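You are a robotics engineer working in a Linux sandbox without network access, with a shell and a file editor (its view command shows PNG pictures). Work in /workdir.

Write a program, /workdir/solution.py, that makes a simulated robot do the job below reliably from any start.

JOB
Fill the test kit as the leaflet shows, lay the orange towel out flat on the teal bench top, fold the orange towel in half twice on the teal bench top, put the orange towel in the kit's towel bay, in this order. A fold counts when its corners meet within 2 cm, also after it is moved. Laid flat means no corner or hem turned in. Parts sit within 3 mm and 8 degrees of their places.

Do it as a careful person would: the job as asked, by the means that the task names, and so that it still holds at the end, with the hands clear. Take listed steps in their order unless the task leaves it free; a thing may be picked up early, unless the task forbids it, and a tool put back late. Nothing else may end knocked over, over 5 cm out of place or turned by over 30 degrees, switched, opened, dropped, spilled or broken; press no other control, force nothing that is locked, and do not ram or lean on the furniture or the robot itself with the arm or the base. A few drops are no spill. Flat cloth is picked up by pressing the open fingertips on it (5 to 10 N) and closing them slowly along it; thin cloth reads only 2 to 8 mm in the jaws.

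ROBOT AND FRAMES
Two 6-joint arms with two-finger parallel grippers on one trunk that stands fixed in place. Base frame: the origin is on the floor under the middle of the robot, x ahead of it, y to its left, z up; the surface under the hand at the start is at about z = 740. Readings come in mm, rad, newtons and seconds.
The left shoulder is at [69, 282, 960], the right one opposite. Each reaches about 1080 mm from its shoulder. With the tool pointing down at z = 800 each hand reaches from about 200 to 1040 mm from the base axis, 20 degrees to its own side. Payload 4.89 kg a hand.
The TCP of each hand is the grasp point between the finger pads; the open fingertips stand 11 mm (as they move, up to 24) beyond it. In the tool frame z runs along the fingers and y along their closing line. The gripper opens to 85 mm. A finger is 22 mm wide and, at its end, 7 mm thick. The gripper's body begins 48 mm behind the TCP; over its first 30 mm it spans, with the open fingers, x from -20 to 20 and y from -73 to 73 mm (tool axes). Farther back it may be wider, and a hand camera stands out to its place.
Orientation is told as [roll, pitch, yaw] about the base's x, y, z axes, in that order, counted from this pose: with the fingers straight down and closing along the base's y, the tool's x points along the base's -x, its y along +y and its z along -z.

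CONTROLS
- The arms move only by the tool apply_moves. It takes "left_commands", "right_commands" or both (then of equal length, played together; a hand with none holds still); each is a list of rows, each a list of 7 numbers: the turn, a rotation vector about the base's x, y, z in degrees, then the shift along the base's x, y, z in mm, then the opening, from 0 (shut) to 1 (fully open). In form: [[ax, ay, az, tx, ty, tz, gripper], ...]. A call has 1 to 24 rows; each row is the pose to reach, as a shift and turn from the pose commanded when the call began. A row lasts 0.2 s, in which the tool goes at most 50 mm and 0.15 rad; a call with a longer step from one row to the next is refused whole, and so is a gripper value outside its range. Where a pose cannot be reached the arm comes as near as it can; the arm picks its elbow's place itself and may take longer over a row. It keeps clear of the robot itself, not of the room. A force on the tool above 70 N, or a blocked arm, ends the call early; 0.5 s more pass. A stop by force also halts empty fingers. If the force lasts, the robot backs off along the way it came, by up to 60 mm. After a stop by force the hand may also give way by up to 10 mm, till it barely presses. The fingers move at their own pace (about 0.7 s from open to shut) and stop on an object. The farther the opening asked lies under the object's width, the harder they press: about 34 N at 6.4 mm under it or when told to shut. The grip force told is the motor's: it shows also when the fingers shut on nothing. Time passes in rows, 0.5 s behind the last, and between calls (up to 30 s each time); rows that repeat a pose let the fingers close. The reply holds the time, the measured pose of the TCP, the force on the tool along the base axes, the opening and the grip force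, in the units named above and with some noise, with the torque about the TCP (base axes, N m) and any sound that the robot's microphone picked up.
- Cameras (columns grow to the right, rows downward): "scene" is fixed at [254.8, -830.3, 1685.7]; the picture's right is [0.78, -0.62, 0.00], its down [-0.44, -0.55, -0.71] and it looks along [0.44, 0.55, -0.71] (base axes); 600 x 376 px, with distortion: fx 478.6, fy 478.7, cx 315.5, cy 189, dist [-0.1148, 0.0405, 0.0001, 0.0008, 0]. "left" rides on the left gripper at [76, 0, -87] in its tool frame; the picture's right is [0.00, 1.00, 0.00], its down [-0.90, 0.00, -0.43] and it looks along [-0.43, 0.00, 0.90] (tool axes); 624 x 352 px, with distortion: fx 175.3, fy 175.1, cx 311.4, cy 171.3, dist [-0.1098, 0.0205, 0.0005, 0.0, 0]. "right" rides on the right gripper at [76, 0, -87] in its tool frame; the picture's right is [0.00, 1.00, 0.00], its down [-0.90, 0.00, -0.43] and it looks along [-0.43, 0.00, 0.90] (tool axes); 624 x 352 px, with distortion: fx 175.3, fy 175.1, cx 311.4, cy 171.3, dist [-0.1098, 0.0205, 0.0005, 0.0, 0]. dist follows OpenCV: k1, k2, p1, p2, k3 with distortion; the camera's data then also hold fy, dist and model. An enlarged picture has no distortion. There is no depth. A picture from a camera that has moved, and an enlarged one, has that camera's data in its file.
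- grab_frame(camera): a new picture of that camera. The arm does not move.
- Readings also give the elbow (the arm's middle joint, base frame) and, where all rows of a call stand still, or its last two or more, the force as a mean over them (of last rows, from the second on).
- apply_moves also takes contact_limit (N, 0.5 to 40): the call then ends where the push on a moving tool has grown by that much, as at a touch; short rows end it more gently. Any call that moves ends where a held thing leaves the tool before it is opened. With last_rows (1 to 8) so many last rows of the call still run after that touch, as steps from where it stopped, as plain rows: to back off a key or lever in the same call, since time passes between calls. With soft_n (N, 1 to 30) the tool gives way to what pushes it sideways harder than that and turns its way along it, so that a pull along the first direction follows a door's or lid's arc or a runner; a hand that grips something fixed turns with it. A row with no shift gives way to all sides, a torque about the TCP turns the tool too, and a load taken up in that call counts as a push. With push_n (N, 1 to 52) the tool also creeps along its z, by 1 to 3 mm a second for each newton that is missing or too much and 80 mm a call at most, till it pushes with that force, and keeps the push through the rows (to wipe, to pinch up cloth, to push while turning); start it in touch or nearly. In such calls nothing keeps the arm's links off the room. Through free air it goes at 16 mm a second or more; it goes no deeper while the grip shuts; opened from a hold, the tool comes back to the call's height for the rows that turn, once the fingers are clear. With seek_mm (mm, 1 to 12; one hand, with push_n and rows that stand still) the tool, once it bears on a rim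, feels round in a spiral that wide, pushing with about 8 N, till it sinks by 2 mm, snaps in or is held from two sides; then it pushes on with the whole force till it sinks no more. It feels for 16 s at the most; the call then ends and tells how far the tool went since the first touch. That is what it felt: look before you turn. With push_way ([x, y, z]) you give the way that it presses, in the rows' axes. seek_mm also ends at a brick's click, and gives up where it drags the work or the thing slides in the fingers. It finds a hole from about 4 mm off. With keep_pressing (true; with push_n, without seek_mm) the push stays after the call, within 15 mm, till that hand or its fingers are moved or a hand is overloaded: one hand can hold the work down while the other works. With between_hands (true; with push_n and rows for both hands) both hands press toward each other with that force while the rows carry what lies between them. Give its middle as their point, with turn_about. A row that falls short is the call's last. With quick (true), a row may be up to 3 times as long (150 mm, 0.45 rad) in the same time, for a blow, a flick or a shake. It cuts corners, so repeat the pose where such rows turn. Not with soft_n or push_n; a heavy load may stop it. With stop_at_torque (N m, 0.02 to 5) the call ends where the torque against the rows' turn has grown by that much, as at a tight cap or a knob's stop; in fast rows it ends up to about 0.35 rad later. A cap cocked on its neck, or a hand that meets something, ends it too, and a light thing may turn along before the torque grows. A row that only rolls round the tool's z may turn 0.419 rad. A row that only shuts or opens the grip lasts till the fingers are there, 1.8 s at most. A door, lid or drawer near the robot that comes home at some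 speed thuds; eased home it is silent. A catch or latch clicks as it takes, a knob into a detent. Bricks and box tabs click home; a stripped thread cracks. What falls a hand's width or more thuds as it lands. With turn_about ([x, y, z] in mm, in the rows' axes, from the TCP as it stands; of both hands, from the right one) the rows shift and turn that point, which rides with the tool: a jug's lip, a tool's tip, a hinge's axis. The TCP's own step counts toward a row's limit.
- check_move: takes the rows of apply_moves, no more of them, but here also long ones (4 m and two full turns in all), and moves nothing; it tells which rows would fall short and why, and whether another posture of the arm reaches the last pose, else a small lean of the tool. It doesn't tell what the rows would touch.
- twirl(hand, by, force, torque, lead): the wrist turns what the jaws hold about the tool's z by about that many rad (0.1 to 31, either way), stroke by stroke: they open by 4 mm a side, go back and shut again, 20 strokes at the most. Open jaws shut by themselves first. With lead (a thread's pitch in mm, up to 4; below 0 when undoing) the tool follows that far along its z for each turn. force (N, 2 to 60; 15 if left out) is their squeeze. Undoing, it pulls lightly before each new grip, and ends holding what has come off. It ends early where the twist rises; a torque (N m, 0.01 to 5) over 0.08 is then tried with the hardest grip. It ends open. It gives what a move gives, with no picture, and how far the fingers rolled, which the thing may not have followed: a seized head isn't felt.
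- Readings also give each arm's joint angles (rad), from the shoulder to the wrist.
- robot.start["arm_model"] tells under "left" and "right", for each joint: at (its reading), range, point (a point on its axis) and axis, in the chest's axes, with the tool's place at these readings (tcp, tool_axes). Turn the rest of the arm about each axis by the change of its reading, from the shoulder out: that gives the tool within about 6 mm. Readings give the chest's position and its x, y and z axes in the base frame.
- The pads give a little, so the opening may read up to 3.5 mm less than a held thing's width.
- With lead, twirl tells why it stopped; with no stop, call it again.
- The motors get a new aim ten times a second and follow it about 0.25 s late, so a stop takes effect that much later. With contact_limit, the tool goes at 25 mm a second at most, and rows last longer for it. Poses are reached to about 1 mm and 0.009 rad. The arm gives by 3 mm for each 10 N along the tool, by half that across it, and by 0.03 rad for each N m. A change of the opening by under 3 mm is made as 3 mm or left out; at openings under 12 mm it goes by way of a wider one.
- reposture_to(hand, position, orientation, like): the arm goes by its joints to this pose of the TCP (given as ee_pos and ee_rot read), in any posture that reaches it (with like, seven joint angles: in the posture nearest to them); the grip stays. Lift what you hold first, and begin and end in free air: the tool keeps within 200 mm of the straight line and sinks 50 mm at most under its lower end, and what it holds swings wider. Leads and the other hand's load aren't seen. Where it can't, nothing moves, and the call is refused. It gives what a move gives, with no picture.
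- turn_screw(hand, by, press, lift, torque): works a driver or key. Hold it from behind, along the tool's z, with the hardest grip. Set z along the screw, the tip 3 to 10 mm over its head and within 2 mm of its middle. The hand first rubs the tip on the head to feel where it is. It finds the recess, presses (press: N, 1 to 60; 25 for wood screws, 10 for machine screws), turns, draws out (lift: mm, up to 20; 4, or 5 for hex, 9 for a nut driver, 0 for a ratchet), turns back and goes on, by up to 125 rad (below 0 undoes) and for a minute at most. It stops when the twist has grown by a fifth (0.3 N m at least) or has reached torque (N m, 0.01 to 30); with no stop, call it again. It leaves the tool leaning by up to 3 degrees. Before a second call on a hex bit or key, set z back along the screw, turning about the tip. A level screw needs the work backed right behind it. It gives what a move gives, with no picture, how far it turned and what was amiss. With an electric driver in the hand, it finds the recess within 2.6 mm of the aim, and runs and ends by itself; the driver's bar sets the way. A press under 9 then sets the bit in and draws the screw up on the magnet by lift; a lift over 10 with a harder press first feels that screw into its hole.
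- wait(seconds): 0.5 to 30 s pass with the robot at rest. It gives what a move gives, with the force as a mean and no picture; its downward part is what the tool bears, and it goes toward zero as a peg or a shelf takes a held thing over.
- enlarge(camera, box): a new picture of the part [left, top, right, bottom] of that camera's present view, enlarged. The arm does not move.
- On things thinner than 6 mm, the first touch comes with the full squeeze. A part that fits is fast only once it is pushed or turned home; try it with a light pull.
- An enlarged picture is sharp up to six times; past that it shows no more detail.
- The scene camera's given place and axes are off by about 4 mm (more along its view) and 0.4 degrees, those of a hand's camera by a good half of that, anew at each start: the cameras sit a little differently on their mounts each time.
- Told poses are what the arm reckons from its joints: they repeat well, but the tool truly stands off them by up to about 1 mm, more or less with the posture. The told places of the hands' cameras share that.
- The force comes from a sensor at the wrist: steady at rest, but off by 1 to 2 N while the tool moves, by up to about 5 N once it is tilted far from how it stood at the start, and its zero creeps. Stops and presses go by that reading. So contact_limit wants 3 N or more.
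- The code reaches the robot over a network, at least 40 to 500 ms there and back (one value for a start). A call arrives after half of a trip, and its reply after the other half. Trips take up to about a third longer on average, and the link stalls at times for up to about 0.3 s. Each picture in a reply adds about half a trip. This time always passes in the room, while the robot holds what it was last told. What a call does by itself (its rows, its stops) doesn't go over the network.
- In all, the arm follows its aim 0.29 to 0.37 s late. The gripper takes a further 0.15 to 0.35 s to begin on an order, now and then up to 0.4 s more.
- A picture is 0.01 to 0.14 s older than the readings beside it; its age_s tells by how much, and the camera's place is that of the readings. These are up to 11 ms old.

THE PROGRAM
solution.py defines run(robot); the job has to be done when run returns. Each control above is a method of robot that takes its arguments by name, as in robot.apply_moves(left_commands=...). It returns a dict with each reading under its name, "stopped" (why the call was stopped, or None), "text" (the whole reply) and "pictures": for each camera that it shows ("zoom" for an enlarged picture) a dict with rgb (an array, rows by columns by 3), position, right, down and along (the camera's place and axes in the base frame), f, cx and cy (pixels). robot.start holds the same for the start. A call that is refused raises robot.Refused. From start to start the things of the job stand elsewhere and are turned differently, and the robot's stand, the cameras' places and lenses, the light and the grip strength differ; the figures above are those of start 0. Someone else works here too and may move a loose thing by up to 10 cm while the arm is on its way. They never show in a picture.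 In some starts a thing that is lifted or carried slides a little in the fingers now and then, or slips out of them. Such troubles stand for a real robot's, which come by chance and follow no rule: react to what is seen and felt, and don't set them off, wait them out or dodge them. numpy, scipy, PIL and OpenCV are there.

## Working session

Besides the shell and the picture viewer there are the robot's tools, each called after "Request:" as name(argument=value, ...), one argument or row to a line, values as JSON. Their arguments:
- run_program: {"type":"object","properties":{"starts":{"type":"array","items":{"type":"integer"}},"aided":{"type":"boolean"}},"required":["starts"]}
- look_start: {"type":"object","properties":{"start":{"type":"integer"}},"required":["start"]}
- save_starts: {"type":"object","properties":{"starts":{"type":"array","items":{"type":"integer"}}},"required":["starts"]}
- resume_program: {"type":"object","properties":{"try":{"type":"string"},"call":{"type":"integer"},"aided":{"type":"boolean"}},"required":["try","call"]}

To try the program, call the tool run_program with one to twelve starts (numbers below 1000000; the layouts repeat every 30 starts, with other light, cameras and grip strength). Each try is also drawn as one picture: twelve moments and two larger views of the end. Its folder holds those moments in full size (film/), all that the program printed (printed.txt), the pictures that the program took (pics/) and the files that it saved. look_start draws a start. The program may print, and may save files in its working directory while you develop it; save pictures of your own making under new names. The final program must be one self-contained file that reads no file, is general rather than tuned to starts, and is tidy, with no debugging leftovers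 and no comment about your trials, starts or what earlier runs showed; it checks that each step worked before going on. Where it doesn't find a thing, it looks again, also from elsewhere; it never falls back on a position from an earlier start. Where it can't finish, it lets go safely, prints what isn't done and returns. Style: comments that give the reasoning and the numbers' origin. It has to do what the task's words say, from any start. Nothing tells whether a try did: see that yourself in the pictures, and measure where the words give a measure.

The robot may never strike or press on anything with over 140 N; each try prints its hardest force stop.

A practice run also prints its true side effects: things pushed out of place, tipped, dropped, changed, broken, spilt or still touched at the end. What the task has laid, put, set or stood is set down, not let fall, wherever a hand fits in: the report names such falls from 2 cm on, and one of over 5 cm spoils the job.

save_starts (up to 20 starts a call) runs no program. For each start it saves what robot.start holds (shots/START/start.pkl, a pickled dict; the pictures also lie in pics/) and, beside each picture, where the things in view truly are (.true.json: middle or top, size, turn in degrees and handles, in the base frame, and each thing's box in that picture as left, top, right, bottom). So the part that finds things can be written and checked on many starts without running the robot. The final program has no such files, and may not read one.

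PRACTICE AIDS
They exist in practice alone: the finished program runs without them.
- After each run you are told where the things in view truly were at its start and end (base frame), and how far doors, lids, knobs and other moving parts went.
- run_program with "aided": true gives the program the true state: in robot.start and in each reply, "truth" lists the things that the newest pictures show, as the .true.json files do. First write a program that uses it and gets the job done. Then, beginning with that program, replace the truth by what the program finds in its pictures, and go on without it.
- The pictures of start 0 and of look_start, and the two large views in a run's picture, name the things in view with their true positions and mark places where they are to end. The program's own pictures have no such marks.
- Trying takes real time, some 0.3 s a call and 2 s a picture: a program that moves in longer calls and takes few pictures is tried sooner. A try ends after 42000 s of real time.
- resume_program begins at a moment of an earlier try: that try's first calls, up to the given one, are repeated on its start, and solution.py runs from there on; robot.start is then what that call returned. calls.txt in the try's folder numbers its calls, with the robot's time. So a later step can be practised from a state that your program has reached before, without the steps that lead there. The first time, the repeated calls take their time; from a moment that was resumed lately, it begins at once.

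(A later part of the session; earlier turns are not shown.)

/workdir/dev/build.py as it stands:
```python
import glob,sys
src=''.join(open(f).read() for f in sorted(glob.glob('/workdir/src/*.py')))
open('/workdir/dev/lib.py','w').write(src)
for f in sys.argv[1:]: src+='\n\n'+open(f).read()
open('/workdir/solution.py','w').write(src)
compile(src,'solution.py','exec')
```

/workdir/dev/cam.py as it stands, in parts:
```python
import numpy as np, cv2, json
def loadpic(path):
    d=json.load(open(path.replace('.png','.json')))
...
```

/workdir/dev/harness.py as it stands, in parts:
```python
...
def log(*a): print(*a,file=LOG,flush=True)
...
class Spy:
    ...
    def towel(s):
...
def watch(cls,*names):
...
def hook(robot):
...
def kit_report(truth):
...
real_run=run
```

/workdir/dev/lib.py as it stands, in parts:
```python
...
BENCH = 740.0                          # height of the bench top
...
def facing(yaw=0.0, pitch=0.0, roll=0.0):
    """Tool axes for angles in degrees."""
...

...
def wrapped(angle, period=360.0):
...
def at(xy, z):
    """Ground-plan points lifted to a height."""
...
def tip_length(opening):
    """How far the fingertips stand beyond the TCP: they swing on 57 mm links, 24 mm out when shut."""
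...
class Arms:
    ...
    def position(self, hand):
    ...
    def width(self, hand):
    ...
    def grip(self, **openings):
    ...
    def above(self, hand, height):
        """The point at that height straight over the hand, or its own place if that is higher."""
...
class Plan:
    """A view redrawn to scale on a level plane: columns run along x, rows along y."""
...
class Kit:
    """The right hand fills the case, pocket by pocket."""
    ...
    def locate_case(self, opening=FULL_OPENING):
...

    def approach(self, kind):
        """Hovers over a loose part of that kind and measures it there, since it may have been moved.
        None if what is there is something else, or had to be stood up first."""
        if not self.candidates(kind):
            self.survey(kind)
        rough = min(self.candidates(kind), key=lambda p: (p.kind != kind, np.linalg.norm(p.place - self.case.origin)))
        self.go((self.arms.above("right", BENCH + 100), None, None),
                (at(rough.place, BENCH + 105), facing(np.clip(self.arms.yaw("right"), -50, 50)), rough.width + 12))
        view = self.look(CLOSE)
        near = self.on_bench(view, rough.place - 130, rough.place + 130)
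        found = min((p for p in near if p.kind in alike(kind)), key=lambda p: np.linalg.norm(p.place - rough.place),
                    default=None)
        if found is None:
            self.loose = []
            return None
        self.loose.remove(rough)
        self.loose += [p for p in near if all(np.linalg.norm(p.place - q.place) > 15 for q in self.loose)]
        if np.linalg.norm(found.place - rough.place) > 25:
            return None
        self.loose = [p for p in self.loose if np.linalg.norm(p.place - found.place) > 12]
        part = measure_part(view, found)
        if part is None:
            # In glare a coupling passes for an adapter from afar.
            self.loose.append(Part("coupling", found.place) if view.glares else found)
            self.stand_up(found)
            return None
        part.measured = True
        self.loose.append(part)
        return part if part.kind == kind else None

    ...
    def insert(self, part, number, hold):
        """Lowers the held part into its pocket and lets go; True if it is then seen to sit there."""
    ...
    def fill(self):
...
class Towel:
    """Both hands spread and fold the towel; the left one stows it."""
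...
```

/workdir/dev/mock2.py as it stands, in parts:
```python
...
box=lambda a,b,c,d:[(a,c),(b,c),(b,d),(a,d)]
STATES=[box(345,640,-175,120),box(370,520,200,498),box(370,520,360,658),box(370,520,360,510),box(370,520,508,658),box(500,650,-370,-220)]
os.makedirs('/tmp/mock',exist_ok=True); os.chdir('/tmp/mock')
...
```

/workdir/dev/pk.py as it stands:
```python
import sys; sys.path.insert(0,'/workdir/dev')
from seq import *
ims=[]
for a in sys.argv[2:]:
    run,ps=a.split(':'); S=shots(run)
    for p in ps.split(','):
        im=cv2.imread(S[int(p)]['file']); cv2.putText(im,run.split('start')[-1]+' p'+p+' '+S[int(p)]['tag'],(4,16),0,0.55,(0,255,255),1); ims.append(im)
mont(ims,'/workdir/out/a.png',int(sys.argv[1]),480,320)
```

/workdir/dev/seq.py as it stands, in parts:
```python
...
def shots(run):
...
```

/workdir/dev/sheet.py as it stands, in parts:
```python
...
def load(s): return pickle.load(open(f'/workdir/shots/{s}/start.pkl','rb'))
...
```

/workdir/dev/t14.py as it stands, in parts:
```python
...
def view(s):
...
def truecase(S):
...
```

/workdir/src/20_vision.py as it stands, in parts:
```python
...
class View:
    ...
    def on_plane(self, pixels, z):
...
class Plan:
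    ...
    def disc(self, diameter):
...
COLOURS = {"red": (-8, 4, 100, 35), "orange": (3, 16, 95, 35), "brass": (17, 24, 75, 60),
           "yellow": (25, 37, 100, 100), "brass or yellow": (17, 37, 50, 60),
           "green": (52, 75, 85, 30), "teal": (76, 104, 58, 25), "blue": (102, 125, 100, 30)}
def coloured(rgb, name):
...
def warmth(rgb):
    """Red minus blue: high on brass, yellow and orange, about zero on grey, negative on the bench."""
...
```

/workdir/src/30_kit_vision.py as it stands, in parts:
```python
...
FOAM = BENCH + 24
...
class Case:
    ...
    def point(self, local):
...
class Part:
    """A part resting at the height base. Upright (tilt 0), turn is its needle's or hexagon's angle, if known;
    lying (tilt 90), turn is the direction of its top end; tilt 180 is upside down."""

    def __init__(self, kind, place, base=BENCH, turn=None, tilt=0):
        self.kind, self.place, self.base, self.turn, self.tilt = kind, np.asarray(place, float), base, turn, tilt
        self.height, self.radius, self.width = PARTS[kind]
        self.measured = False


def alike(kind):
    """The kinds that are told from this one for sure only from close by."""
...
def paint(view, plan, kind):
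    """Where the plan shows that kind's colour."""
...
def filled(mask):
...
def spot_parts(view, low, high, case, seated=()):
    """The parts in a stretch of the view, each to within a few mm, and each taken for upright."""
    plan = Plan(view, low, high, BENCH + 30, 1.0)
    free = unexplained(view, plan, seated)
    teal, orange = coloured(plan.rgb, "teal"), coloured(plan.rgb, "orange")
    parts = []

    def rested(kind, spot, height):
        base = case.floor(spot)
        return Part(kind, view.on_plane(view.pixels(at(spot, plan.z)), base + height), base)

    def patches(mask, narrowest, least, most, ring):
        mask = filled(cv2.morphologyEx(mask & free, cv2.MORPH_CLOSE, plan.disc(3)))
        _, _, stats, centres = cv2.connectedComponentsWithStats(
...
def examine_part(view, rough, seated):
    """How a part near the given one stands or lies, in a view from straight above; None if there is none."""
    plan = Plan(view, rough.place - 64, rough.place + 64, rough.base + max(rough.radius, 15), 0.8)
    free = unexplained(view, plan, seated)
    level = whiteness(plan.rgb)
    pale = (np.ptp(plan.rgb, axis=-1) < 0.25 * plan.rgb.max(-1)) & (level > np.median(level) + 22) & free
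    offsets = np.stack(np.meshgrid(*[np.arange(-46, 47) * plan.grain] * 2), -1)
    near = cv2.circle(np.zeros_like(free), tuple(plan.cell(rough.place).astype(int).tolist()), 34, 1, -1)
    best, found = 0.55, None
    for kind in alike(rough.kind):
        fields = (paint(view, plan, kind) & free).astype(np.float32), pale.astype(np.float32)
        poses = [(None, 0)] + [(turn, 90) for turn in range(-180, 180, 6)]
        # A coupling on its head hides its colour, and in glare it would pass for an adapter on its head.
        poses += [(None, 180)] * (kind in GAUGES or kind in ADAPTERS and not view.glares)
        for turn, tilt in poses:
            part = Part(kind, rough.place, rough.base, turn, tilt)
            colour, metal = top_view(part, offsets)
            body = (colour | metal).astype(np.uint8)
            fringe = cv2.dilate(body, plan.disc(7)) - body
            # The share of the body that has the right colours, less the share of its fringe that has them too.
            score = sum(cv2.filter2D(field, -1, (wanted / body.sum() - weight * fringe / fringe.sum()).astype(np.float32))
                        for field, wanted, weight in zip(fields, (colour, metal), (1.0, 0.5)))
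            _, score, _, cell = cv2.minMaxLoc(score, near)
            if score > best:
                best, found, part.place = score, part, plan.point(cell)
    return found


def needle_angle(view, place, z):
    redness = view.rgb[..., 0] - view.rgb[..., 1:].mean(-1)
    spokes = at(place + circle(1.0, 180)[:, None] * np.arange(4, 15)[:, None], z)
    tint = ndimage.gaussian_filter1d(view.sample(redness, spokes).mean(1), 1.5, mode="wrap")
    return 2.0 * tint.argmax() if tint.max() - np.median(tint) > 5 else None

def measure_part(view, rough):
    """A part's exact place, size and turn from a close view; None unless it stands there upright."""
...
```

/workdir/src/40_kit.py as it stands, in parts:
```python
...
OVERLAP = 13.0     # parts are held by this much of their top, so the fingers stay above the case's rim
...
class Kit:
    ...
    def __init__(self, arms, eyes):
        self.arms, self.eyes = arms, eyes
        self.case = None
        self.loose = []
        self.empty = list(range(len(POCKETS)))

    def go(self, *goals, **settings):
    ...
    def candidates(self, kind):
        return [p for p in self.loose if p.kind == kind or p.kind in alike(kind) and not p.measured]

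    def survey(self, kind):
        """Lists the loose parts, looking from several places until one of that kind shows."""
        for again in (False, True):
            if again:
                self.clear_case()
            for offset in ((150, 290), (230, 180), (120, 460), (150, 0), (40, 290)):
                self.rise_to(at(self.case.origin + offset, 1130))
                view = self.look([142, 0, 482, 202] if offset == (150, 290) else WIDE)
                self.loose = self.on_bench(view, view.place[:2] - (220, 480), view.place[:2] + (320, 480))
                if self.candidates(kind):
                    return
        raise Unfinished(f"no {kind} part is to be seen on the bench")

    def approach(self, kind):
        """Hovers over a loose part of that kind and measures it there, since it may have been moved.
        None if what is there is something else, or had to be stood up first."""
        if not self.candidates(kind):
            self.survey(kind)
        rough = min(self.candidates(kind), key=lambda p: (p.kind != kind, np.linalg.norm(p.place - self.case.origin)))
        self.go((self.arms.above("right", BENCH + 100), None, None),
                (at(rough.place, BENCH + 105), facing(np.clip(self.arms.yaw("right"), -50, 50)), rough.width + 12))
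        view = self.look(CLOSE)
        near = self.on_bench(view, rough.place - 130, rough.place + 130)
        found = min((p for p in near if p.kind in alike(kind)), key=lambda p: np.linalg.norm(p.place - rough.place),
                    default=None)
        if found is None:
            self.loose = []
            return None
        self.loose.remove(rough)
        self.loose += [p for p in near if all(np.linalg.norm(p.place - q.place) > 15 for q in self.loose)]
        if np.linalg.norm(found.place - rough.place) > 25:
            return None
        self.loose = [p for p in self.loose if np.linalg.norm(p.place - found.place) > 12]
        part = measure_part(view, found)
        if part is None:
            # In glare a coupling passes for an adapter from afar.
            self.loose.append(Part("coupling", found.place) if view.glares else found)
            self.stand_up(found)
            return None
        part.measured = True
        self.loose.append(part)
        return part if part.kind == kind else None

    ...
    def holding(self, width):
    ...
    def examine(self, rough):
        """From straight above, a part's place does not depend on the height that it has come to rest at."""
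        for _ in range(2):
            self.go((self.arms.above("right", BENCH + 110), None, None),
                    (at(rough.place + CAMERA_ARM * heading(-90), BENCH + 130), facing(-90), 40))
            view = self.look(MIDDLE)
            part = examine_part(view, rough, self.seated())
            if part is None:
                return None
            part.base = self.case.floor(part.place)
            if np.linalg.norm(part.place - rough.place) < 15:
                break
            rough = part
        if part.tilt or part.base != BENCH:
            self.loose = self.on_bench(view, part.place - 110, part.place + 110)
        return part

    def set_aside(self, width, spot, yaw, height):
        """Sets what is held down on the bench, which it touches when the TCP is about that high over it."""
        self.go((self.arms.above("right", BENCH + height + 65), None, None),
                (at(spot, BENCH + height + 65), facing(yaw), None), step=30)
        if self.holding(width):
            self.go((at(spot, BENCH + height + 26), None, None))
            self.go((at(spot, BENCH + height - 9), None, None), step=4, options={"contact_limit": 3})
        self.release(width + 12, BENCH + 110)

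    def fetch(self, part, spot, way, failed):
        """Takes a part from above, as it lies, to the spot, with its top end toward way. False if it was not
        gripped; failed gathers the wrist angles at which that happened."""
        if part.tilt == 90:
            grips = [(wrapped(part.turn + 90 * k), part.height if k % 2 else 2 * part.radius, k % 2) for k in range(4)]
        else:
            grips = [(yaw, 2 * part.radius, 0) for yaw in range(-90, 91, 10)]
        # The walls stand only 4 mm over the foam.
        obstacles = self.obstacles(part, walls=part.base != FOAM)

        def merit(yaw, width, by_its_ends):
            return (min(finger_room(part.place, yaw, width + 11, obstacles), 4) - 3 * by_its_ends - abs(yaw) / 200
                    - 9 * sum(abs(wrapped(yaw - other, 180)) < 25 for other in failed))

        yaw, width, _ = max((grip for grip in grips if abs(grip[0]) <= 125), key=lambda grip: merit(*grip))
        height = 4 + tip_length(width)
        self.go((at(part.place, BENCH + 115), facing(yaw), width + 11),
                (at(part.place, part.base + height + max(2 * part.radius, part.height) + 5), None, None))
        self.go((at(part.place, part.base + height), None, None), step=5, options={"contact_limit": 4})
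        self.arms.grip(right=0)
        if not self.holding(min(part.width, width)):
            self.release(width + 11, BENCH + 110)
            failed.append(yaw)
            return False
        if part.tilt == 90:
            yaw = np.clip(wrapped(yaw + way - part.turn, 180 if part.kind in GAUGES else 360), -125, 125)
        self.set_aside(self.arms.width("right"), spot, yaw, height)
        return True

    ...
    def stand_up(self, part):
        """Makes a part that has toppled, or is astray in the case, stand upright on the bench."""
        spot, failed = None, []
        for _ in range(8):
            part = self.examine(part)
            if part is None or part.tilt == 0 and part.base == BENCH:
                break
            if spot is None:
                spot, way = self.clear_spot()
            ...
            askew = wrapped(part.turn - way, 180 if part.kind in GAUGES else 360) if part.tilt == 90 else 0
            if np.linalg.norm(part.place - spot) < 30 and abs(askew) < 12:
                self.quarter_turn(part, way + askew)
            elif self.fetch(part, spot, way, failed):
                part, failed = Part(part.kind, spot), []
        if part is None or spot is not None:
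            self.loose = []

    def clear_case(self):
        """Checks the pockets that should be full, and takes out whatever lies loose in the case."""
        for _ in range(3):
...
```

```bash
cd /workdir && f(){ grep -v "^  #\|^locate_case\|^take\|^aim_at_pocket (\|aim_at_pocket -> True\|^insert (\|^approach ->" runs/023_start$1/log.txt | cut -c1-110 | tr '\n' ';' | sed 's/, 740.0)/)/g; s/approach /A:/g; s/insert -> True/OK/g; s/  */ /g'; echo; echo; }; for s in 65 63 67 70; do echo == $s; f $s; done
```

```text
== 65
variant 5 [(6, (-30, 34), 0, 830), (2, (130, 0), 0, 830)];calibrate ;A:red ;survey red ;OK;A:green ;OK;A:blue ;DROP (2, (130, 0), 0, 830);aim_at_pocket -> False;clear_case ;stand_up ('blue', [667.0, -298.2], None, 0, 744.0) ;examine ('blue', [667.0, -298.2], None, 0, 744.0) ;examine -> ('blue', [668.6, -297.4], None, 0, 744.0);clear_spot ;clear_spot -> [[577.5, -15.2], -90];fetch ('blue', [668.6, -297.4], None, 0, 744.0) [577.5, -15.2] -90 [] ;set_aside 52.1 [577.5, -15.2] 0 24.25 ;fetch -> True;examine ('blue', [577.5, -15.2], None, 0) ;examine -> ('blue', [577.5, -16.8], None, 0);A:blue ;survey blue ;OK;A:large ;stand_up ('large', [639.7, -77.9], 4, 0) ;examine ('large', [639.7, -77.9], 4, 0) ;A:large ;survey large ;OK;A:medium ;OK;A:small ;OK;A:coupling ;DROP (6, (-30, 34), 0, 830);aim_at_pocket -> False;clear_case ;stand_up ('coupling', [507.3, -260.3], None, 0, 764.0) ;examine ('coupling', [507.3, -260.3], None, 0, 764.0) ;examine -> ('coupling', [508.1, -261.9], None, 0, 764.0);clear_spot ;clear_spot -> [[592.4, -15.1], 60];fetch ('coupling', [508.1, -261.9], None, 0, 764.0) [592.4, -15.1] 60 [] ;set_aside 19.1 [592.4, -15.1] -40 28.03 ;fetch -> True;examine ('coupling', [592.4, -15.1], None, 0) ;A:coupling ;survey coupling ;stand_up ('coupling',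 [555.1, -111.7], None, 0) ;examine ('coupling', [555.1, -111.7], None, 0) ;examine -> ('coupling', [567.1, -102.9], -102, 90);clear_spot ;clear_spot -> [[592.4, -14.9], 115];fetch ('coupling', [567.1, -102.9], -102, 90) [592.4, -14.9] 115 [] ;set_aside 19.5 [592.4, -14.9] -65.0 28.03 ;fetch -> True;examine ('coupling', [592.4, -14.9], None, 0) ;examine -> ('coupling', [596.4, -14.1], 114, 90);quarter_turn ('coupling', [596.4, -14.1], 114, 90) 114.0 ;examine ('coupling', [596.4, -14.1], 114, 90) ;examine -> ('coupling', [594.8, -11.7], None, 0);A:coupling ;survey coupling ;OK;A:coupling ;OK;A:coupling ;

== 63
variant 3 [(5, None, 70, 785), (7, None, 0, 850)];calibrate ;A:red ;survey red ;OK;A:green ;OK;A:blue ;OK;A:large ;OK;A:medium ;OK;A:small ;DROP (5, None, 70, 785);aim_at_pocket -> False;clear_case ;A:small ;survey small ;OK;A:coupling ;aim_at_pocket -> False;clear_case ;A:coupling ;survey coupling ;stand_up ('coupling', [755.1, -256.3], None, 0) ;examine ('coupling', [755.1, -256.3], None, 0) ;examine -> ('coupling', [761.5, -265.1], 60, 90);clear_spot ;clear_spot -> [[590.7, -165.4], 60];fetch ('coupling', [761.5, -265.1], 60, 90) [590.7, -165.4] 60 [] ;set_aside 19.4 [590.7, -165.4] 60.0 28.03 ;fetch -> True;examine ('coupling', [590.7, -165.4], None, 0) ;A:coupling ;survey coupling ;stand_up ('coupling', [738.1, -247.4], None, 0) ;examine ('coupling', [738.1, -247.4], None, 0) ;examine -> ('coupling', [744.5, -256.2], 60, 90);clear_spot ;clear_spot -> [[590.7, -165.4], 60];fetch ('coupling', [744.5, -256.2], 60, 90) [590.7, -165.4] 60 [] ;set_aside 19.1 [590.7, -165.4] 60.0 28.03 ;fetch -> True;examine ('coupling', [590.7, -165.4], None, 0) ;examine -> ('coupling', [592.3, -166.2], 60, 90);quarter_turn ('coupling', [592.3, -166.2], 60, 90) 60.0 ;examine ('coupling',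 [592.3, -166.2], 60, 90) ;examine -> ('coupling', [593.1, -163.0], None, 0);A:coupling ;survey coupling ;OK;A:coupling ;DROP (7, None, 0, 850);aim_at_pocket -> False;clear_case ;A:coupling ;survey coupling ;stand_up ('coupling', [501.8, -35.0], None, 0) ;examine ('coupling', [501.8, -35.0], None, 0) ;examine -> ('coupling', [501.0, -33.4], -6, 90);clear_spot ;clear_spot -> [[590.4, -165.5], 60];fetch ('coupling', [501.0, -33.4], -6, 90) [590.4, -165.5] 60 [] ;set_aside 19.4 [590.4, -165.5] 60.0 28.03 ;fetch -> True;examine ('coupling', [590.4, -165.5], None, 0) ;examine -> ('coupling', [590.4, -164.7], 60, 90);quarter_turn ('coupling', [590.4, -164.7], 60, 90) 60.0 ;examine ('coupling', [590.4, -164.7], 60, 90) ;examine -> ('coupling', [591.2, -161.5], None, 0);A:coupling ;survey coupling ;OK;A:coupling ;OK;clear_case ;

== 67
variant 7 [(2, None, 55, 815), (4, None, -70, 790)];calibrate ;A:red ;survey red ;OK;A:green ;OK;A:blue ;DROP (2, None, 55, 815);aim_at_pocket -> False;clear_case ;A:blue ;survey blue ;stand_up ('blue', [640.5, -51.1], 122.0, 0) ;examine ('blue', [640.5, -51.1], 122.0, 0) ;A:blue ;survey blue ;OK;A:large ;OK;A:medium ;DROP (4, None, -70, 790);aim_at_pocket -> False;clear_case ;A:medium ;survey medium ;A:medium ;stand_up ('medium', [610.7, 181.6], None, 0) ;examine ('medium', [610.7, 181.6], None, 0) ;examine -> ('medium', [612.3, 183.2], 78, 90);clear_spot ;clear_spot -> [[633.3, -14.0], -115];fetch ('medium', [612.3, 183.2], 78, 90) [633.3, -14.0] -115 [] ;set_aside 26.8 [633.3, -14.0] -115.0 27.61 ;fetch -> True;examine ('medium', [633.3, -14.0], None, 0) ;examine -> ('medium', [634.9, -12.4], -114, 90);quarter_turn ('medium', [634.9, -12.4], -114, 90) -114.0 ;examine ('medium', [634.9, -12.4], -114, 90) ;examine -> ('medium', [634.9, -16.4], None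, 0);A:medium ;survey medium ;OK;A:small ;OK;A:coupling ;OK;A:coupling ;aim_at_pocket -> False;clear_case ;A:coupling ;survey coupling ;stand_up ('coupling', [576.3, -68.1], None, 0) ;examine ('coupling', [576.3, -68.1], None, 0) ;examine -> ('coupling', [577.1, -69.7], 0, 90);clear_spot ;clear_spot -> [[527.4, -13.1], 60];fetch ('coupling', [577.1, -69.7], 0, 90) [527.4, -13.1] 60 [] ;set_aside 19.6 [527.4, -13.1] 60.0 28.03 ;fetch -> True;examine ('coupling', [527.4, -13.1], None, 0) ;examine -> ('coupling', [525.8, -13.1], 60, 90);quarter_turn ('coupling', [525.8, -13.1], 60, 90) 60.0 ;examine ('coupling', [525.8, -13.1], 60, 90) ;examine -> ('coupling', [528.2, -9.1], None, 0);A:coupling ;survey coupling ;OK;A:coupling ;OK;clear_case ;

== 70
variant 10 [(6, (-65, 60), 25, 835), (3, (-60, -30), 0, 830)];calibrate ;A:red ;survey red ;stand_up ('red', [649.1, -86.9], 76.0, 0) ;examine ('red', [649.1, -86.9], 76.0, 0) ;A:red ;survey red ;OK;A:green ;aim_at_pocket -> False;clear_case ;A:green ;survey green ;OK;A:blue ;OK;A:large ;DROP (3, (-60, -30), 0, 830);aim_at_pocket -> False;clear_case ;stand_up ('large', [478.7, -379.2], None, 0, 764.0) ;examine ('large', [478.7, -379.2], None, 0, 764.0) ;examine -> ('large', [476.3, -379.2], None, 0, 764.0);clear_spot ;clear_spot -> [[622.8, -51.4], 115];fetch ('large', [476.3, -379.2], None, 0, 764.0) [622.8, -51.4] 115 [] ;set_aside 30.4 [622.8, -51.4] 0 27.18 ;fetch -> True;examine ('large', [622.8, -51.4], None, 0) ;examine -> ('large', [622.8, -51.4], None, 0);A:large ;survey large ;OK;A:medium ;OK;A:small ;OK;A:coupling ;DROP (6, (-65, 60), 25, 835);aim_at_pocket -> False;clear_case ;stand_up ('coupling', [478.5, -340.1], None, 0, 764.0) ;examine ('coupling', [478.5, -340.1], None, 0, 764.0) ;examine -> ('coupling', [472.9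, -330.5], -90, 90, 764.0);clear_spot ;clear_spot -> [[592.8, -67.5], 60];fetch ('coupling', [472.9, -330.5], -90, 90, 764.0) [592.8, -67.5] 60 [] ;set_aside 19.2 [592.8, -67.5] 60.0 28.03 ;fetch -> True;examine ('coupling', [592.8, -67.5], None, 0) ;examine -> ('coupling', [592.8, -67.5], 60, 90);quarter_turn ('coupling', [592.8, -67.5], 60, 90) 60.0 ;examine ('coupling', [592.8, -67.5], 60, 90) ;examine -> ('coupling', [595.2, -64.3], None, 0);A:coupling ;survey coupling ;OK;A:coupling ;aim_at_pocket -> False;clear_case ;A:coupling ;survey coupling ;stand_up ('coupling', [501.7, -202.4], None, 0) ;examine ('coupling', [501.7, -202.4], None, 0) ;examine -> ('coupling', [504.1, -195.2], -48, 90);clear_spot ;clear_spot -> [[532.6, -83.7], -60];fetch ('coupling', [504.1, -195.2], -48, 90) [532.6, -83.7] -60 [] ;set_aside 19.2 [532.6, -83.7] -60.0 28.03 ;fetch -> True;examine ('coupling', [532.6, -83.7], None, 0) ;examine -> ('coupling', [532.6, -83.7], -60, 90);quarter_turn ('coupling', [532.6, -83.7], -60, 90) -60.0 ;examine ('coupling', [532.6, -83.7], -60, 90) ;examine -> ('coupling', [535.0, -88.5], None, 0);A:coupling ;survey coupling ;OK;A:coupling ;OK;clear_case ;
```

```bash
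cd /workdir && f(){ grep -v "^  #\|^locate_case\|^take\|^aim_at_pocket (\|aim_at_pocket -> True\|^insert (" runs/023_start$1/log.txt | cut -c1-110 | tr '\n' ';' | sed 's/, 740.0)/)/g; s/approach /A:/g; s/insert -> True/OK/g; s/  */ /g'; echo; echo; }; for s in 51 60; do echo == $s; f $s; done
```

```text
== 51
variant 9 [];calibrate ;A:red ;survey red ;A:-> ('red', [785.3, 40.1], 102.0, 0);OK;A:green ;A:-> ('green', [612.2, -31.1], 138.0, 0);OK;A:blue ;A:-> ('blue', [493.6, 2.9], 124.0, 0);OK;A:large ;A:-> ('large', [645.2, 68.2], -4, 0);OK;A:medium ;A:-> ('medium', [709.5, -136.3], 42, 0);OK;A:small ;A:small ;survey small ;A:small ;A:small ;survey small ;A:small ;A:small ;survey small ;A:small ;A:small ;survey small ;A:small ;survey small ;A:small ;survey small ;A:small ;stand_up ('small', [724.2, -26.7], None, 0) ;examine ('small', [724.2, -26.7], None, 0) ;examine -> ('small', [722.6, -29.1], None, 0);A:small ;stand_up ('small', [511.7, 121.5], None, 0) ;examine ('small', [511.7, 121.5], None, 0) ;examine -> ('small', [503.7, 128.7], None, 0);A:small ;A:-> ('small', [655.5, 163.8], 14, 0);OK;A:coupling ;A:coupling ;A:coupling ;survey coupling ;A:-> ('coupling', [505.3, 128.7], None, 0);stand_up ('coupling', [505.3, 128.7], None, 0) ;examine ('coupling', [505.3, 128.7], None, 0) ;A:coupling ;survey coupling ;A:-> ('coupling', [564.1, 106.5], None, 0);OK;A:coupling ;survey coupling ;A:coupling ;survey coupling ;A:coupling ;survey coupling ;A:coupling ;A:coupling ;survey coupling ;A:coupling ;A:-> ('coupling', [724.1, -27.6], None, 0);OK;A:coupling ;survey coupling ;A:coupling ;survey coupling ;A:coupling ;survey coupling ;A:coupling ;survey coupling ;A:coupling ;survey coupling ;A:coupling ;survey coupling ;A:coupling ;survey coupling ;A:coupling ;survey coupling ;

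== 60
variant 0 [(3, None, 70, 790)];calibrate ;A:red ;survey red ;A:-> ('red', [661.5, -26.3], 148.0, 0);OK;A:green ;A:-> ('green', [410.4, -153.4], 82.0, 0);OK;A:blue ;A:-> ('blue', [508.2, 44.4], 102.0, 0);OK;A:large ;A:-> ('large', [685.0, -119.4], 48, 0);DROP (3, None, 70, 790);aim_at_pocket -> False;clear_case ;A:large ;survey large ;A:-> ('large', [683.9, -156.3], 14, 0);OK;A:medium ;A:-> ('medium', [533.1, -139.4], 6, 0);OK;A:small ;A:-> ('small', [652.3, 70.1], 18, 0);OK;A:coupling ;A:-> ('coupling', [588.5, -113.8], None, 0);OK;A:coupling ;A:-> ('coupling', [682.4, -181.4], None, 0);OK;A:coupling ;A:-> ('coupling', [499.3, -47.2], None, 0);OK;clear_case ;
```

```bash
cd /workdir && grep -n -A4 "^approach small" runs/023_start51/log.txt | cut -c1-100 | head -24; tail -22 runs/023_start51/log.txt | cut -c1-100; python3 - <<'E'
import sys; sys.path.insert(0,'/workdir/dev')
from seq import *
S=shots('runs/023_start51'); print([(i,s['tag']) for i,s in enumerate(S)][17:26], len(S))
E
```

```text
120:approach small 
121-  #75 t107.5 r452 n8 R[690.0, -79.6, 844.6] F[-0.8, -0.5, 0.4] w25.6  
122-  #76 pic19 right [[645, 312, 741], [699, 249, 743], [484, 272, 741], [598, 368, 747]] open 0.31
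123:approach small 
124-survey small 
125-  #77 t109.9 r461 n8 R[686.7, -5.8, 1130.3] F[-1.0, -0.5, -0.4] w85.2  
126-  #78 pic20 right [[645, 312, 741], [699, 249, 743], [484, 272, 741], [598, 368, 747]] open 0.31
127-  #79 t112.5 r471 n8 R[690.2, -79.6, 845.3] F[-0.7, 0.1, 0.8] w27.2  
--
129:approach small 
130-  #81 t113.9 r476 n3 R[725.9, -27.7, 845.6] F[-0.4, -0.6, 0.6] w27.2  
131-  #82 pic22 right [[645, 312, 741], [699, 249, 743], [484, 272, 741], [598, 368, 747]] open 0.31
132:approach small 
133-survey small 
134-  #83 t116.1 r484 n7 R[686.9, -5.4, 1130.4] F[-0.7, -0.5, 0.1] w84.8  
135-  #84 pic23 right [[645, 312, 741], [699, 249, 743], [484, 272, 741], [598, 368, 747]] open 0.31
136-  #85 t118.7 r495 n8 R[690.3, -81.0, 845.0] F[-0.9, -0.2, 0.5] w26.8  
--
138:approach small 
139-  #87 t120.1 r500 n3 R[725.1, -27.5, 844.7] F[-0.8, 0.1, 0.9] w26.8  
140-  #88 pic25 right [[645, 312, 741], [699, 249, 743], [484, 272, 741], [598, 368, 747]] open 0.31
141:approach small 
142-survey small 
143-  #89 t122.3 r507 n7 R[686.6, -5.7, 1130.2] F[-0.8, -0.3, -0.3] w85.2  
approach coupling 
survey coupling 
  #216 t280.6 r1147 n7 R[687.6, -5.8, 1130.3] F[-0.8, 0.5, 0.2] w84.8  
  #217 pic78 right [[645, 312, 741], [699, 249, 743], [484, 272, 741], [598, 368, 747]] open 0.31 to
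  #218 t282.5 r1155 n4 R[767.8, -115.8, 1130.0] F[-0.9, -0.4, 0.0] w84.8  
  #219 pic79 right [[645, 312, 741], [699, 249, 743], [484, 272, 741], [598, 368, 747]] open 0.31 to
  #220 t285.1 r1164 n8 R[688.4, -80.4, 844.8] F[-0.9, 0.0, 0.9] w31.2  
  #221 pic80 right [[645, 312, 741], [699, 249, 743], [484, 272, 741], [598, 368, 747]] open 0.31 to
approach coupling 
survey coupling 
  #222 t287.5 r1172 n7 R[687.4, -5.6, 1129.9] F[-1.1, 0.0, 0.3] w84.8  
  #223 pic81 right [[645, 312, 741], [699, 249, 743], [484, 272, 741], [598, 368, 747]] open 0.31 to
  #224 t290.2 r1180 n8 R[686.3, -74.2, 844.5] F[-0.9, -0.3, 0.8] w31.6  
  #225 pic82 right [[645, 312, 741], [699, 249, 743], [484, 272, 741], [598, 368, 747]] open 0.31 to
approach coupling 
survey coupling 
  #226 t292.4 r1189 n7 R[687.4, -5.4, 1129.9] F[-0.9, 0.0, 0.2] w85.2  
  #227 pic83 right [[645, 312, 741], [699, 249, 743], [484, 272, 741], [598, 368, 747]] open 0.31 to
  #228 t295.0 r1200 n8 R[687.7, -77.9, 844.6] F[-1.2, 0.0, 0.4] w31.6  
  #229 pic84 right [[645, 312, 741], [699, 249, 743], [484, 272, 741], [598, 368, 747]] open 0.31 to
  #230 t296.0 r1204 n1 L[480.0, 469.9, 1079.7] F[0.3, 0.2, -0.2] w85.2  
  #231 t297.2 r1208 n3 R[687.7, -77.8, 950.6] F[-1.0, 0.5, 0.1] w31.6  
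[(17, 'aim_at_pocket'), (18, 'insert'), (19, 'approach'), (20, 'survey'), (21, 'approach'), (22, 'approach'), (23, 'survey'), (24, 'approach'), (25, 'approach')] 85
```

```bash
cd /workdir && python3 dev/pk.py 3 runs/023_start51:19,22,80,82,81,79
```

```text
(no output)
```

View /workdir/out/a.png

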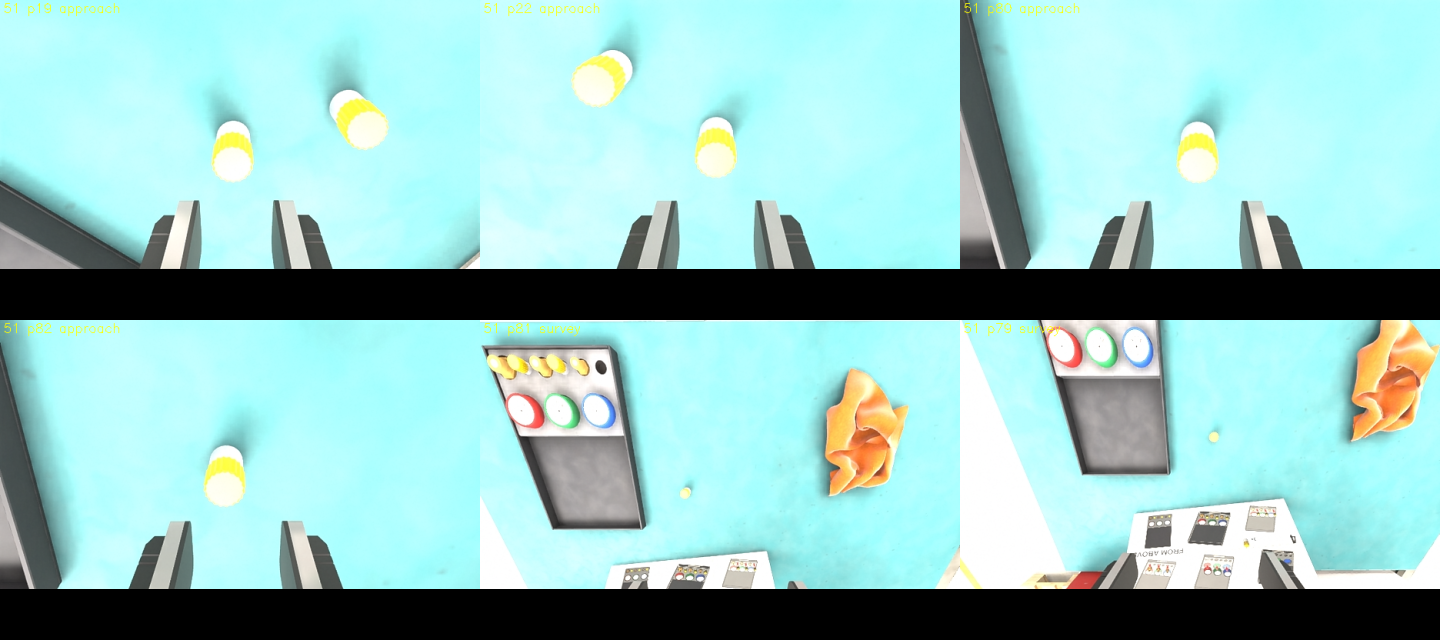

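```bash
cd /workdir && python3 dev/pk.py 3 runs/023_start62:6,7,8 runs/023_start70:3,4,5
```

```text
(no output)
```

View /workdir/out/a.png

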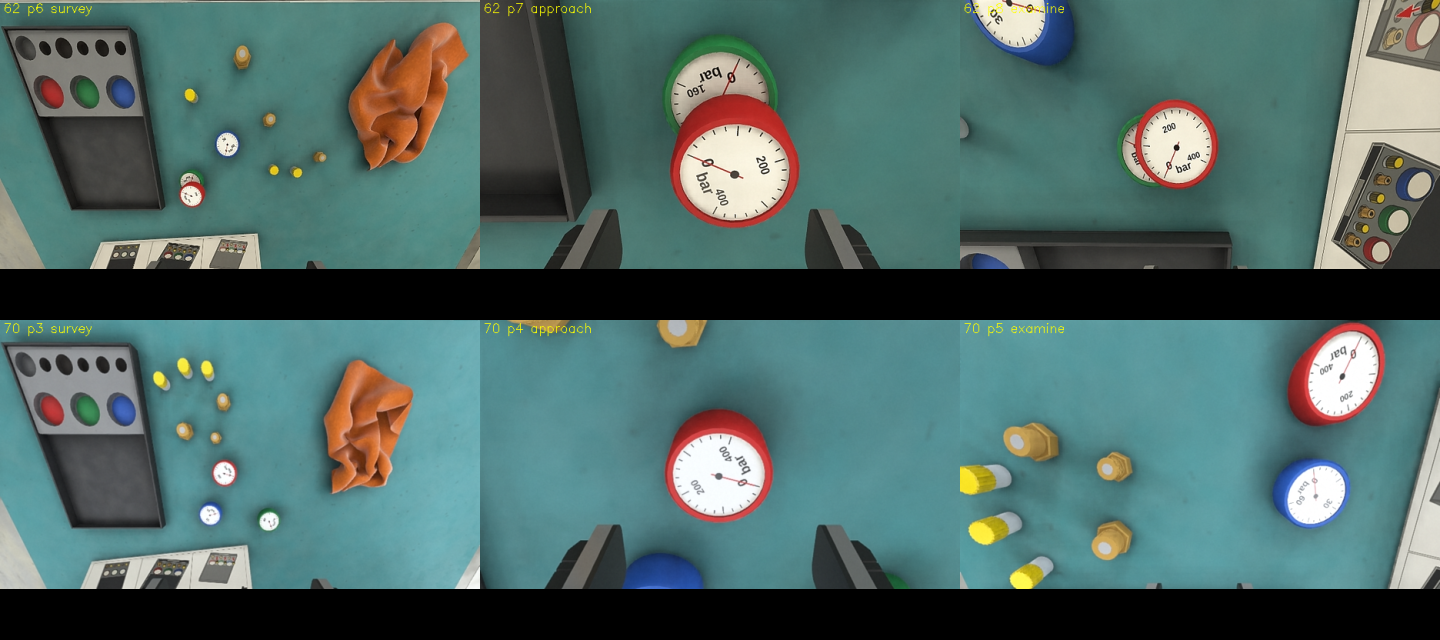

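```bash
cd /workdir && python3 - <<'E'
def sub(p,*pairs):
    s=open(p).read()
    for a,b in pairs:
        assert s.count(a)==1,(p,a,s.count(a)); s=s.replace(a,b)
    open(p,'w').write(s)
sub('src/20_vision.py',('"brass or yellow": (17, 37, 50, 60)','"brass or yellow": (15, 40, 25, 60)'))
sub('src/30_kit_vision.py',
('''    lying (tilt 90), turn is the direction of its top end; tilt 180 is upside down."""''',
 '''    lying (tilt 90), turn is the direction of its top end. Tilt 180 is upside down; None is on or against something."""'''),
('''    teal, orange = coloured(plan.rgb, "teal"), coloured(plan.rgb, "orange")
''','''    teal, orange = (warmth(plan.rgb) < -15).astype(np.uint8), coloured(plan.rgb, "orange")
'''),
('''                best, found, part.place = score, part, plan.point(cell)
    return found
''','''                best, found, part.place = score, part, plan.point(cell)
    if found is None:
        patch = cv2.morphologyEx(filled(paint(view, plan, rough.kind) & free), cv2.MORPH_OPEN, plan.disc(9))
        for contour in cv2.findContours(patch, cv2.RETR_EXTERNAL, cv2.CHAIN_APPROX_SIMPLE)[0]:
            cell, radius = cv2.minEnclosingCircle(contour)
            if np.linalg.norm(plan.point(cell) - rough.place) < 30 and 0.6 < radius * plan.grain / rough.radius < 2.4:
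                found = Part(rough.kind, plan.point(cell), rough.base, tilt=None)
    return found
'''))
sub('src/40_kit.py',
('''        self.loose = []
        self.empty = list''','''        self.loose, self.misses = [], []     # parts seen on the bench, and those that did not bear a closer look
        self.empty = list'''),
('''        return [p for p in self.loose if p.kind == kind or p.kind in alike(kind) and not p.measured]
''','''        return [p for p in self.loose if (p.kind == kind or p.kind in alike(kind) and not p.measured)
                and not any(p.kind in alike(q.kind) and np.linalg.norm(p.place - q.place) < 15 for q in self.misses)]
'''),
('''            if again:
                self.clear_case()
''','''            if again:
                self.clear_case()
                self.misses = []
'''),
('''        if found is None:
            self.loose = []
            return None
''','''        if found is None:
            self.loose, self.misses = [], self.misses + [rough]
            return None
'''),
('''            # In glare a coupling passes for an adapter from afar.
            self.loose.append(Part("coupling", found.place) if view.glares else found)
            self.stand_up(found)
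''','''            self.misses.append(found)
            self.stand_up(found)
'''),
('''        if part.tilt or part.base != BENCH:
            self.loose''','''        if part.tilt != 0 or part.base != BENCH:
            self.loose'''),
('''            self.go((at(spot, BENCH + height - 9), None, None), step=4''','''            self.go((at(spot, BENCH + height - 24), None, None), step=4'''),
('''    def fetch(self, part, spot, way, failed):''','''    def feel_top(self, part):
        """The height of the part's top, felt with the shut fingers; None if they meet nothing."""
        self.go((at(part.place, BENCH + 125), None, 0))
        touched = self.go((at(part.place, part.base + 10 + tip_length(0)), None, None), step=5, options={"contact_limit": 3})
        top = self.arms.position("right")[2] - tip_length(0)
        self.go((self.arms.above("right", BENCH + 125), None, None))
        return top if touched else None

    def fetch(self, part, spot, way, failed):'''),
('''        if part.tilt == 90:
            grips = [(wrapped(part.turn + 90 * k), part.height if k % 2 else 2 * part.radius, k % 2) for k in range(4)]
        else:
            grips = [(yaw, 2 * part.radius, 0) for yaw in range(-90, 91, 10)]
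        # The walls stand only 4 mm over the foam.
        obstacles = self.obstacles(part, walls=part.base != FOAM)
''','''        # The fingertips go down to this level, and the part then hangs about so far under them.
        level, hang, across = part.base + 4, 4, 2 * part.radius
        if part.tilt is None:
            top = self.feel_top(part)
            if top is None:
                return False
            level, hang, across = max(top - OVERLAP, level), 27, np.hypot(across, part.height)
        grips = [(yaw, across, 0) for yaw in range(-90, 91, 10)]
        if part.tilt == 90:
            grips = [(wrapped(part.turn + 90 * k), part.height if k % 2 else across, k % 2) for k in range(4)]
        # The walls stand only 4 mm over the foam.
        obstacles = self.obstacles(part, walls=level < FOAM + 4)
'''),
('''        height = 4 + tip_length(width)
        self.go((at(part.place, BENCH + 115), facing(yaw), width + 11),
                (at(part.place, part.base + height + max(2 * part.radius, part.height) + 5), None, None))
        self.go((at(part.place, part.base + height), None, None), step=5, options={"contact_limit": 4})
        self.arms.grip(right=0)
        if not self.holding(min(part.width, width)):
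''','''        low = level + tip_length(width)
        self.go((at(part.place, BENCH + 125), facing(yaw), width + 11),
                (at(part.place, low + max(2 * part.radius, part.height) + 5), None, None))
        self.go((at(part.place, low), None, None), step=5, options={"contact_limit": 4})
        self.arms.grip(right=0)
        if not self.holding(min(part.width, part.height)):
'''),
('''        self.set_aside(self.arms.width("right"), spot, yaw, height)
''','''        self.set_aside(self.arms.width("right"), spot, yaw, hang + tip_length(width))
'''),
('''            if np.linalg.norm(part.place - spot) < 30 and abs(askew) < 12:
''','''            if part.tilt and np.linalg.norm(part.place - spot) < 30 and abs(askew) < 12:
'''),
('''        if part is None or spot is not None:
            self.loose = []
''','''        if part is None or spot is not None:
            self.loose = []
        if part is not None and spot is not None:
            self.misses = []
'''),
)
E
python3 dev/build.py && python3 dev/t14.py 2>&1 | cut -c1-260 | grep -v "^01[38]_start[124]\|^017_start30" ; cat > dev/t16.py <<'E'
import sys,glob,time; sys.path.insert(0,'/workdir/dev')
from t14 import *
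S=shots('runs/023_start62'); q=examine_part(view(S[8]),Part('red',(691.8,-144.9)),[]); print(q.place,q.tilt)
S=shots('runs/023_start51')
for i in (19,22,80,82):
    v=view(S[i]); c=v.on_plane(np.array([312,180.]),770); P=spot_parts(v,c-130,c+130,truecase(shots('runs/018_start51'))); print([(p.kind,p.place.round(),(lambda m:m and m.place.round(1))(measure_part(v,p))) for p in P])
E
python3 dev/t16.py
```

```text
runs/017_start38 9 10 [] [('red', array([883.,  31.]), 740.0)]
runs/018_start51 9 15 [] []
018_start51 [('red', 783, 40, 740.0), ('green', 611, -32, 740.0), ('coupling', 708, -134, 740.0), ('coupling', 688, -80, 740.0), ('coupling', 723, -28, 740.0), ('coupling', 646, 62, 740.0), ('coupling', 507, 126, 740.0), ('coupling', 655, 156, 740.0), ('medium
018_start51 [('green', 610, -31, 740.0), ('blue', 493, 2, 740.0), ('red', 783, 41, 740.0), ('coupling', 704, -140, 740.0), ('coupling', 687, -80, 740.0), ('coupling', 722, -28, 740.0), ('coupling', 642, 58, 740.0), ('coupling', 504, 128, 740.0), ('coupling', 6
[ 676.81956482 -157.69782715] None
[('coupling', array([717., -26.]), array([723.1, -28.8])), ('small', array([724., -27.]), None)]
[('coupling', array([685., -76.]), array([688.9, -79.4])), ('coupling', array([724., -28.]), array([723.6, -28. ])), ('small', array([688., -80.]), None), ('small', array([731., -28.]), None)]
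[]
[('coupling', array([681., -79.]), array([688.4, -80.1])), ('small', array([688., -79.]), None)]
```

```bash
cd /workdir && python3 - <<'E'
s=open('dev/mock2.py').read()
s=s.replace("STATES=[box(345,640,-175,120),box(370,520,200,498),box(370,520,360,658),box(370,520,360,510),box(370,520,508,658),box(500,650,-370,-220)]","STATES=[box(345,640,-175,120),box(370,520,250,548),box(370,520,360,658),box(370,520,360,510),box(370,520,508,658),box(600,750,-520,-370)]")
open('dev/mock2.py','w').write(s)
E
cat > dev/x13.py <<'E'
def gap_of(C):
    return round(float(max(np.linalg.norm(a-b) for a in C for b in C)))
def pair_gap(C):
    d=lambda i,j:np.linalg.norm(C[i]-C[j])
    return round(float(min(max(d(0,1),d(2,3)),max(d(0,3),d(1,2)))))
def towel_hooks(spy):
    ev=[]
    watch(Towel,'measure_bench','observe','spread','drag','pinch','set_down','wipe_corner','first_fold','push','take_edge','bring_to_edge','second_fold','stow','is_stowed','lay_flat')
    obs=Towel.observe
    def observe(self,*a):
        sh=obs(self,*a); C=spy.towel(); g=gap_of(C) if C is not None else -1
        ev.append(f'{sh.share:.2f}'+(f'[g{g}]' if g<80 else f'[p{pair_gap(C)}]' if pair_gap(C)<50 and ev[-1] in('F1','P') else '')); return sh
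    Towel.observe=observe
    for name,tag in (('first_fold','F1'),('second_fold','F2'),('stow','ST'),('push','P'),('wipe_corner','W'),('drag','D')):
        def make(f,tag):
            def g(self,*a,**k):
                r=f(self,*a,**k); ev.append(tag+('x' if r is False else '')); return r
            return g
        setattr(Towel,name,make(getattr(Towel,name),tag))
    return ev
def run(robot):
    spy=hook(robot); spy.cap=CAP; spy.realcap=REALCAP
    watch(Kit,'calibrate','survey','approach','take','aim_at_pocket','insert','locate_case','clear_spot','examine','set_aside','fetch','quarter_turn','stand_up','clear_case','feel_top')
    ev=towel_hooks(spy); fill=Kit.fill
    def filling(self):
        if robot.start['t']>50:
            self.empty=[]; self.locate_case(); self.eyes.mount['right']=RESUME_MOUNT
        else: fill(self)
        ev.append(f'kit{kit_report(spy.truth)[1]}@{spy.t:.0f}')
    Kit.fill=filling
    try: real_run(spy)
    except Cap: print('cap')
    except Exception: log(traceback.format_exc()); print('ERR',traceback.format_exc()[-400:])
    print(*ev)
CAP,REALCAP=900,9000
RESUME_MOUNT=np.zeros(6)
E
python3 - <<'E'
import pickle
print(pickle.load(open('/workdir/runs/017_start31/shots.pkl','rb'))[5]['mount'].round(5).tolist())
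E
python3 dev/build.py dev/harness.py dev/x13.py && python3 dev/mock2.py; grep -v "^  #" /tmp/mock/log.txt | cut -c1-160 | head -60
```

```text
[1.67101, -1.40676, -4.33003, 0.00018, 0.00012, -0.00169]
LOW left [444.99921008 225.38076419 745.22623911]
LOW left [444.99921008 345.09744643 745.4       ]
LOW left [457.08504015 607.08506168 745.23339327]
LOW left [444.75670028 535.24551901 745.22623911]
LOW left [495.1792748  318.22007404 745.4       ]
LOW left [624.75670028 481.24837811 745.4       ]
LOW left [624.75670028 493.24863803 745.4       ]
LOW left [429.69672108 607.08515201 745.23339327]
Done: the kit is full, and the towel lies folded in its bay.
kit0@2 0.97[g0] F1 0.50[g0] P 0.50[g0] F2 0.25[g0] P 0.25[g0] ST 0.24[g0]
mock time 150 state 5
measure_bench 
lay_flat 
observe 
observe -> ('S', 0.974, [493.0, -27.5], ('Q', [295.0, 295.0, 295.0, 295.0], [0.6, 1.3, 0.8, 0.7], 0.5))
lay_flat -> ('Q', [295.0, 295.0, 295.0, 295.0], [0.6, 1.3, 0.8, 0.7], 0.5)
first_fold ('Q', [295.0, 295.0, 295.0, 295.0], [0.6, 1.3, 0.8, 0.7], 0.5) 
pinch ({'left': [493.0, 104.0], 'right': [493.0, -159.0]}, 0, {'left': 0.0, 'right': 0.0}, {'left': 50.0, 'right': 50.0}) 
pinch -> True
first_fold -> True
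observe 
observe -> ('S', 0.502, [445.0, 399.4], ('Q', [298.0, 150.0, 298.0, 150.0], [1.0, 0.7, 1.1, 1.1], 0.7))
second_fold ('Q', [298.0, 150.0, 298.0, 150.0], [1.0, 0.7, 1.1, 1.1], 0.7) 
bring_to_edge ('Q', [298.0, 150.0, 298.0, 150.0], [1.0, 0.7, 1.1, 1.1], 0.7) 300.0 150.0 {'about_turn': False}
push ('Q', [298.0, 150.0, 298.0, 150.0], [1.0, 0.7, 1.1, 1.1], 0.7) False 
observe 
observe -> ('S', 0.502, [445.1, 509.6], ('Q', [299.0, 150.0, 298.0, 150.0], [0.9, 1.0, 1.1, 1.2], 0.6))
bring_to_edge -> ('Q', [299.0, 150.0, 298.0, 150.0], [0.9, 1.0, 1.1, 1.2], 0.6)
take_edge ('Q', [299.0, 150.0, 298.0, 150.0], [0.9, 1.0, 1.1, 1.2], 0.6) 12.0 
take_edge -> [[457.1, 634.2], 90.0]
second_fold -> True
observe 
observe -> ('S', 0.253, [444.8, 435.2], ('Q', [150.0, 150.0, 150.0, 150.0], [1.1, 1.1, 1.1, 1.1], 0.0))
stow ('Q', [150.0, 150.0, 150.0, 150.0], [1.1, 1.1, 1.1, 1.1], 0.0) 
locate_case 
bring_to_edge ('Q', [150.0, 150.0, 150.0, 150.0], [1.1, 1.1, 1.1, 1.1], 0.0) 150.0 150.0 {'about_turn': True}
push ('Q', [150.0, 150.0, 150.0, 150.0], [1.1, 1.1, 1.1, 1.1], 0.0) True 
observe 
observe -> ('S', 0.255, [444.7, 583.6], ('Q', [151.0, 150.0, 151.0, 151.0], [0.8, 0.6, 1.4, 1.6], 0.7))
bring_to_edge -> ('Q', [151.0, 150.0, 151.0, 151.0], [0.8, 0.6, 1.4, 1.6], 0.7)
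take_edge ('Q', [151.0, 150.0, 151.0, 151.0], [0.8, 0.6, 1.4, 1.6], 0.7) -15.0 
take_edge -> [[429.8, 634.2], 89.81]
stow -> True
is_stowed 
observe 750.0 
observe -> ('S', 0.244, [674.0, -445.0], ('Q', [147.0, 147.0, 147.0, 147.0], [0.9, 1.5, 0.7, 0.8], 0.7))
is_stowed -> True
```

```bash
cd /workdir && sed -i 's/^RESUME_MOUNT=.*/RESUME_MOUNT=np.array([1.67101, -1.40676, -4.33003, 0.00018, 0.00012, -0.00169])/' dev/x13.py && python3 dev/build.py dev/harness.py dev/x13.py && cat > dev/t16.py <<'E'
import sys,glob,time; sys.path.insert(0,'/workdir/dev')
from t14 import *
S=shots('runs/023_start51')
for i in (19,80):
    v=view(S[i]); c=v.on_plane(np.array([312,180.]),770); pl=Plan(v,c-40,c+40,770,1.0); print(v.glares,v.white,pl.rgb[40,30:52:3].tolist(),paint(v,pl,'coupling').sum())
E
python3 dev/t16.py; sed -n 158,163p runs/017_start31/calls.txt
```

```text
True 111.11731843575419 [[110, 111, 111], [110, 111, 111], [109, 109, 41], [111, 111, 38], [110, 110, 36], [110, 110, 38], [79, 106, 99], [74, 110, 109]] 256
True 109.88950276243094 [[49, 79, 78], [109, 109, 109], [109, 109, 109], [109, 109, 33], [109, 109, 32], [109, 109, 79], [109, 109, 101], [109, 109, 103]] 203
158 256.6 s apply_moves
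159 259.4 s apply_moves
160 259.5 s enlarge
161 263.3 s apply_moves
162 264.5 s apply_moves
163 270.7 s apply_moves
```

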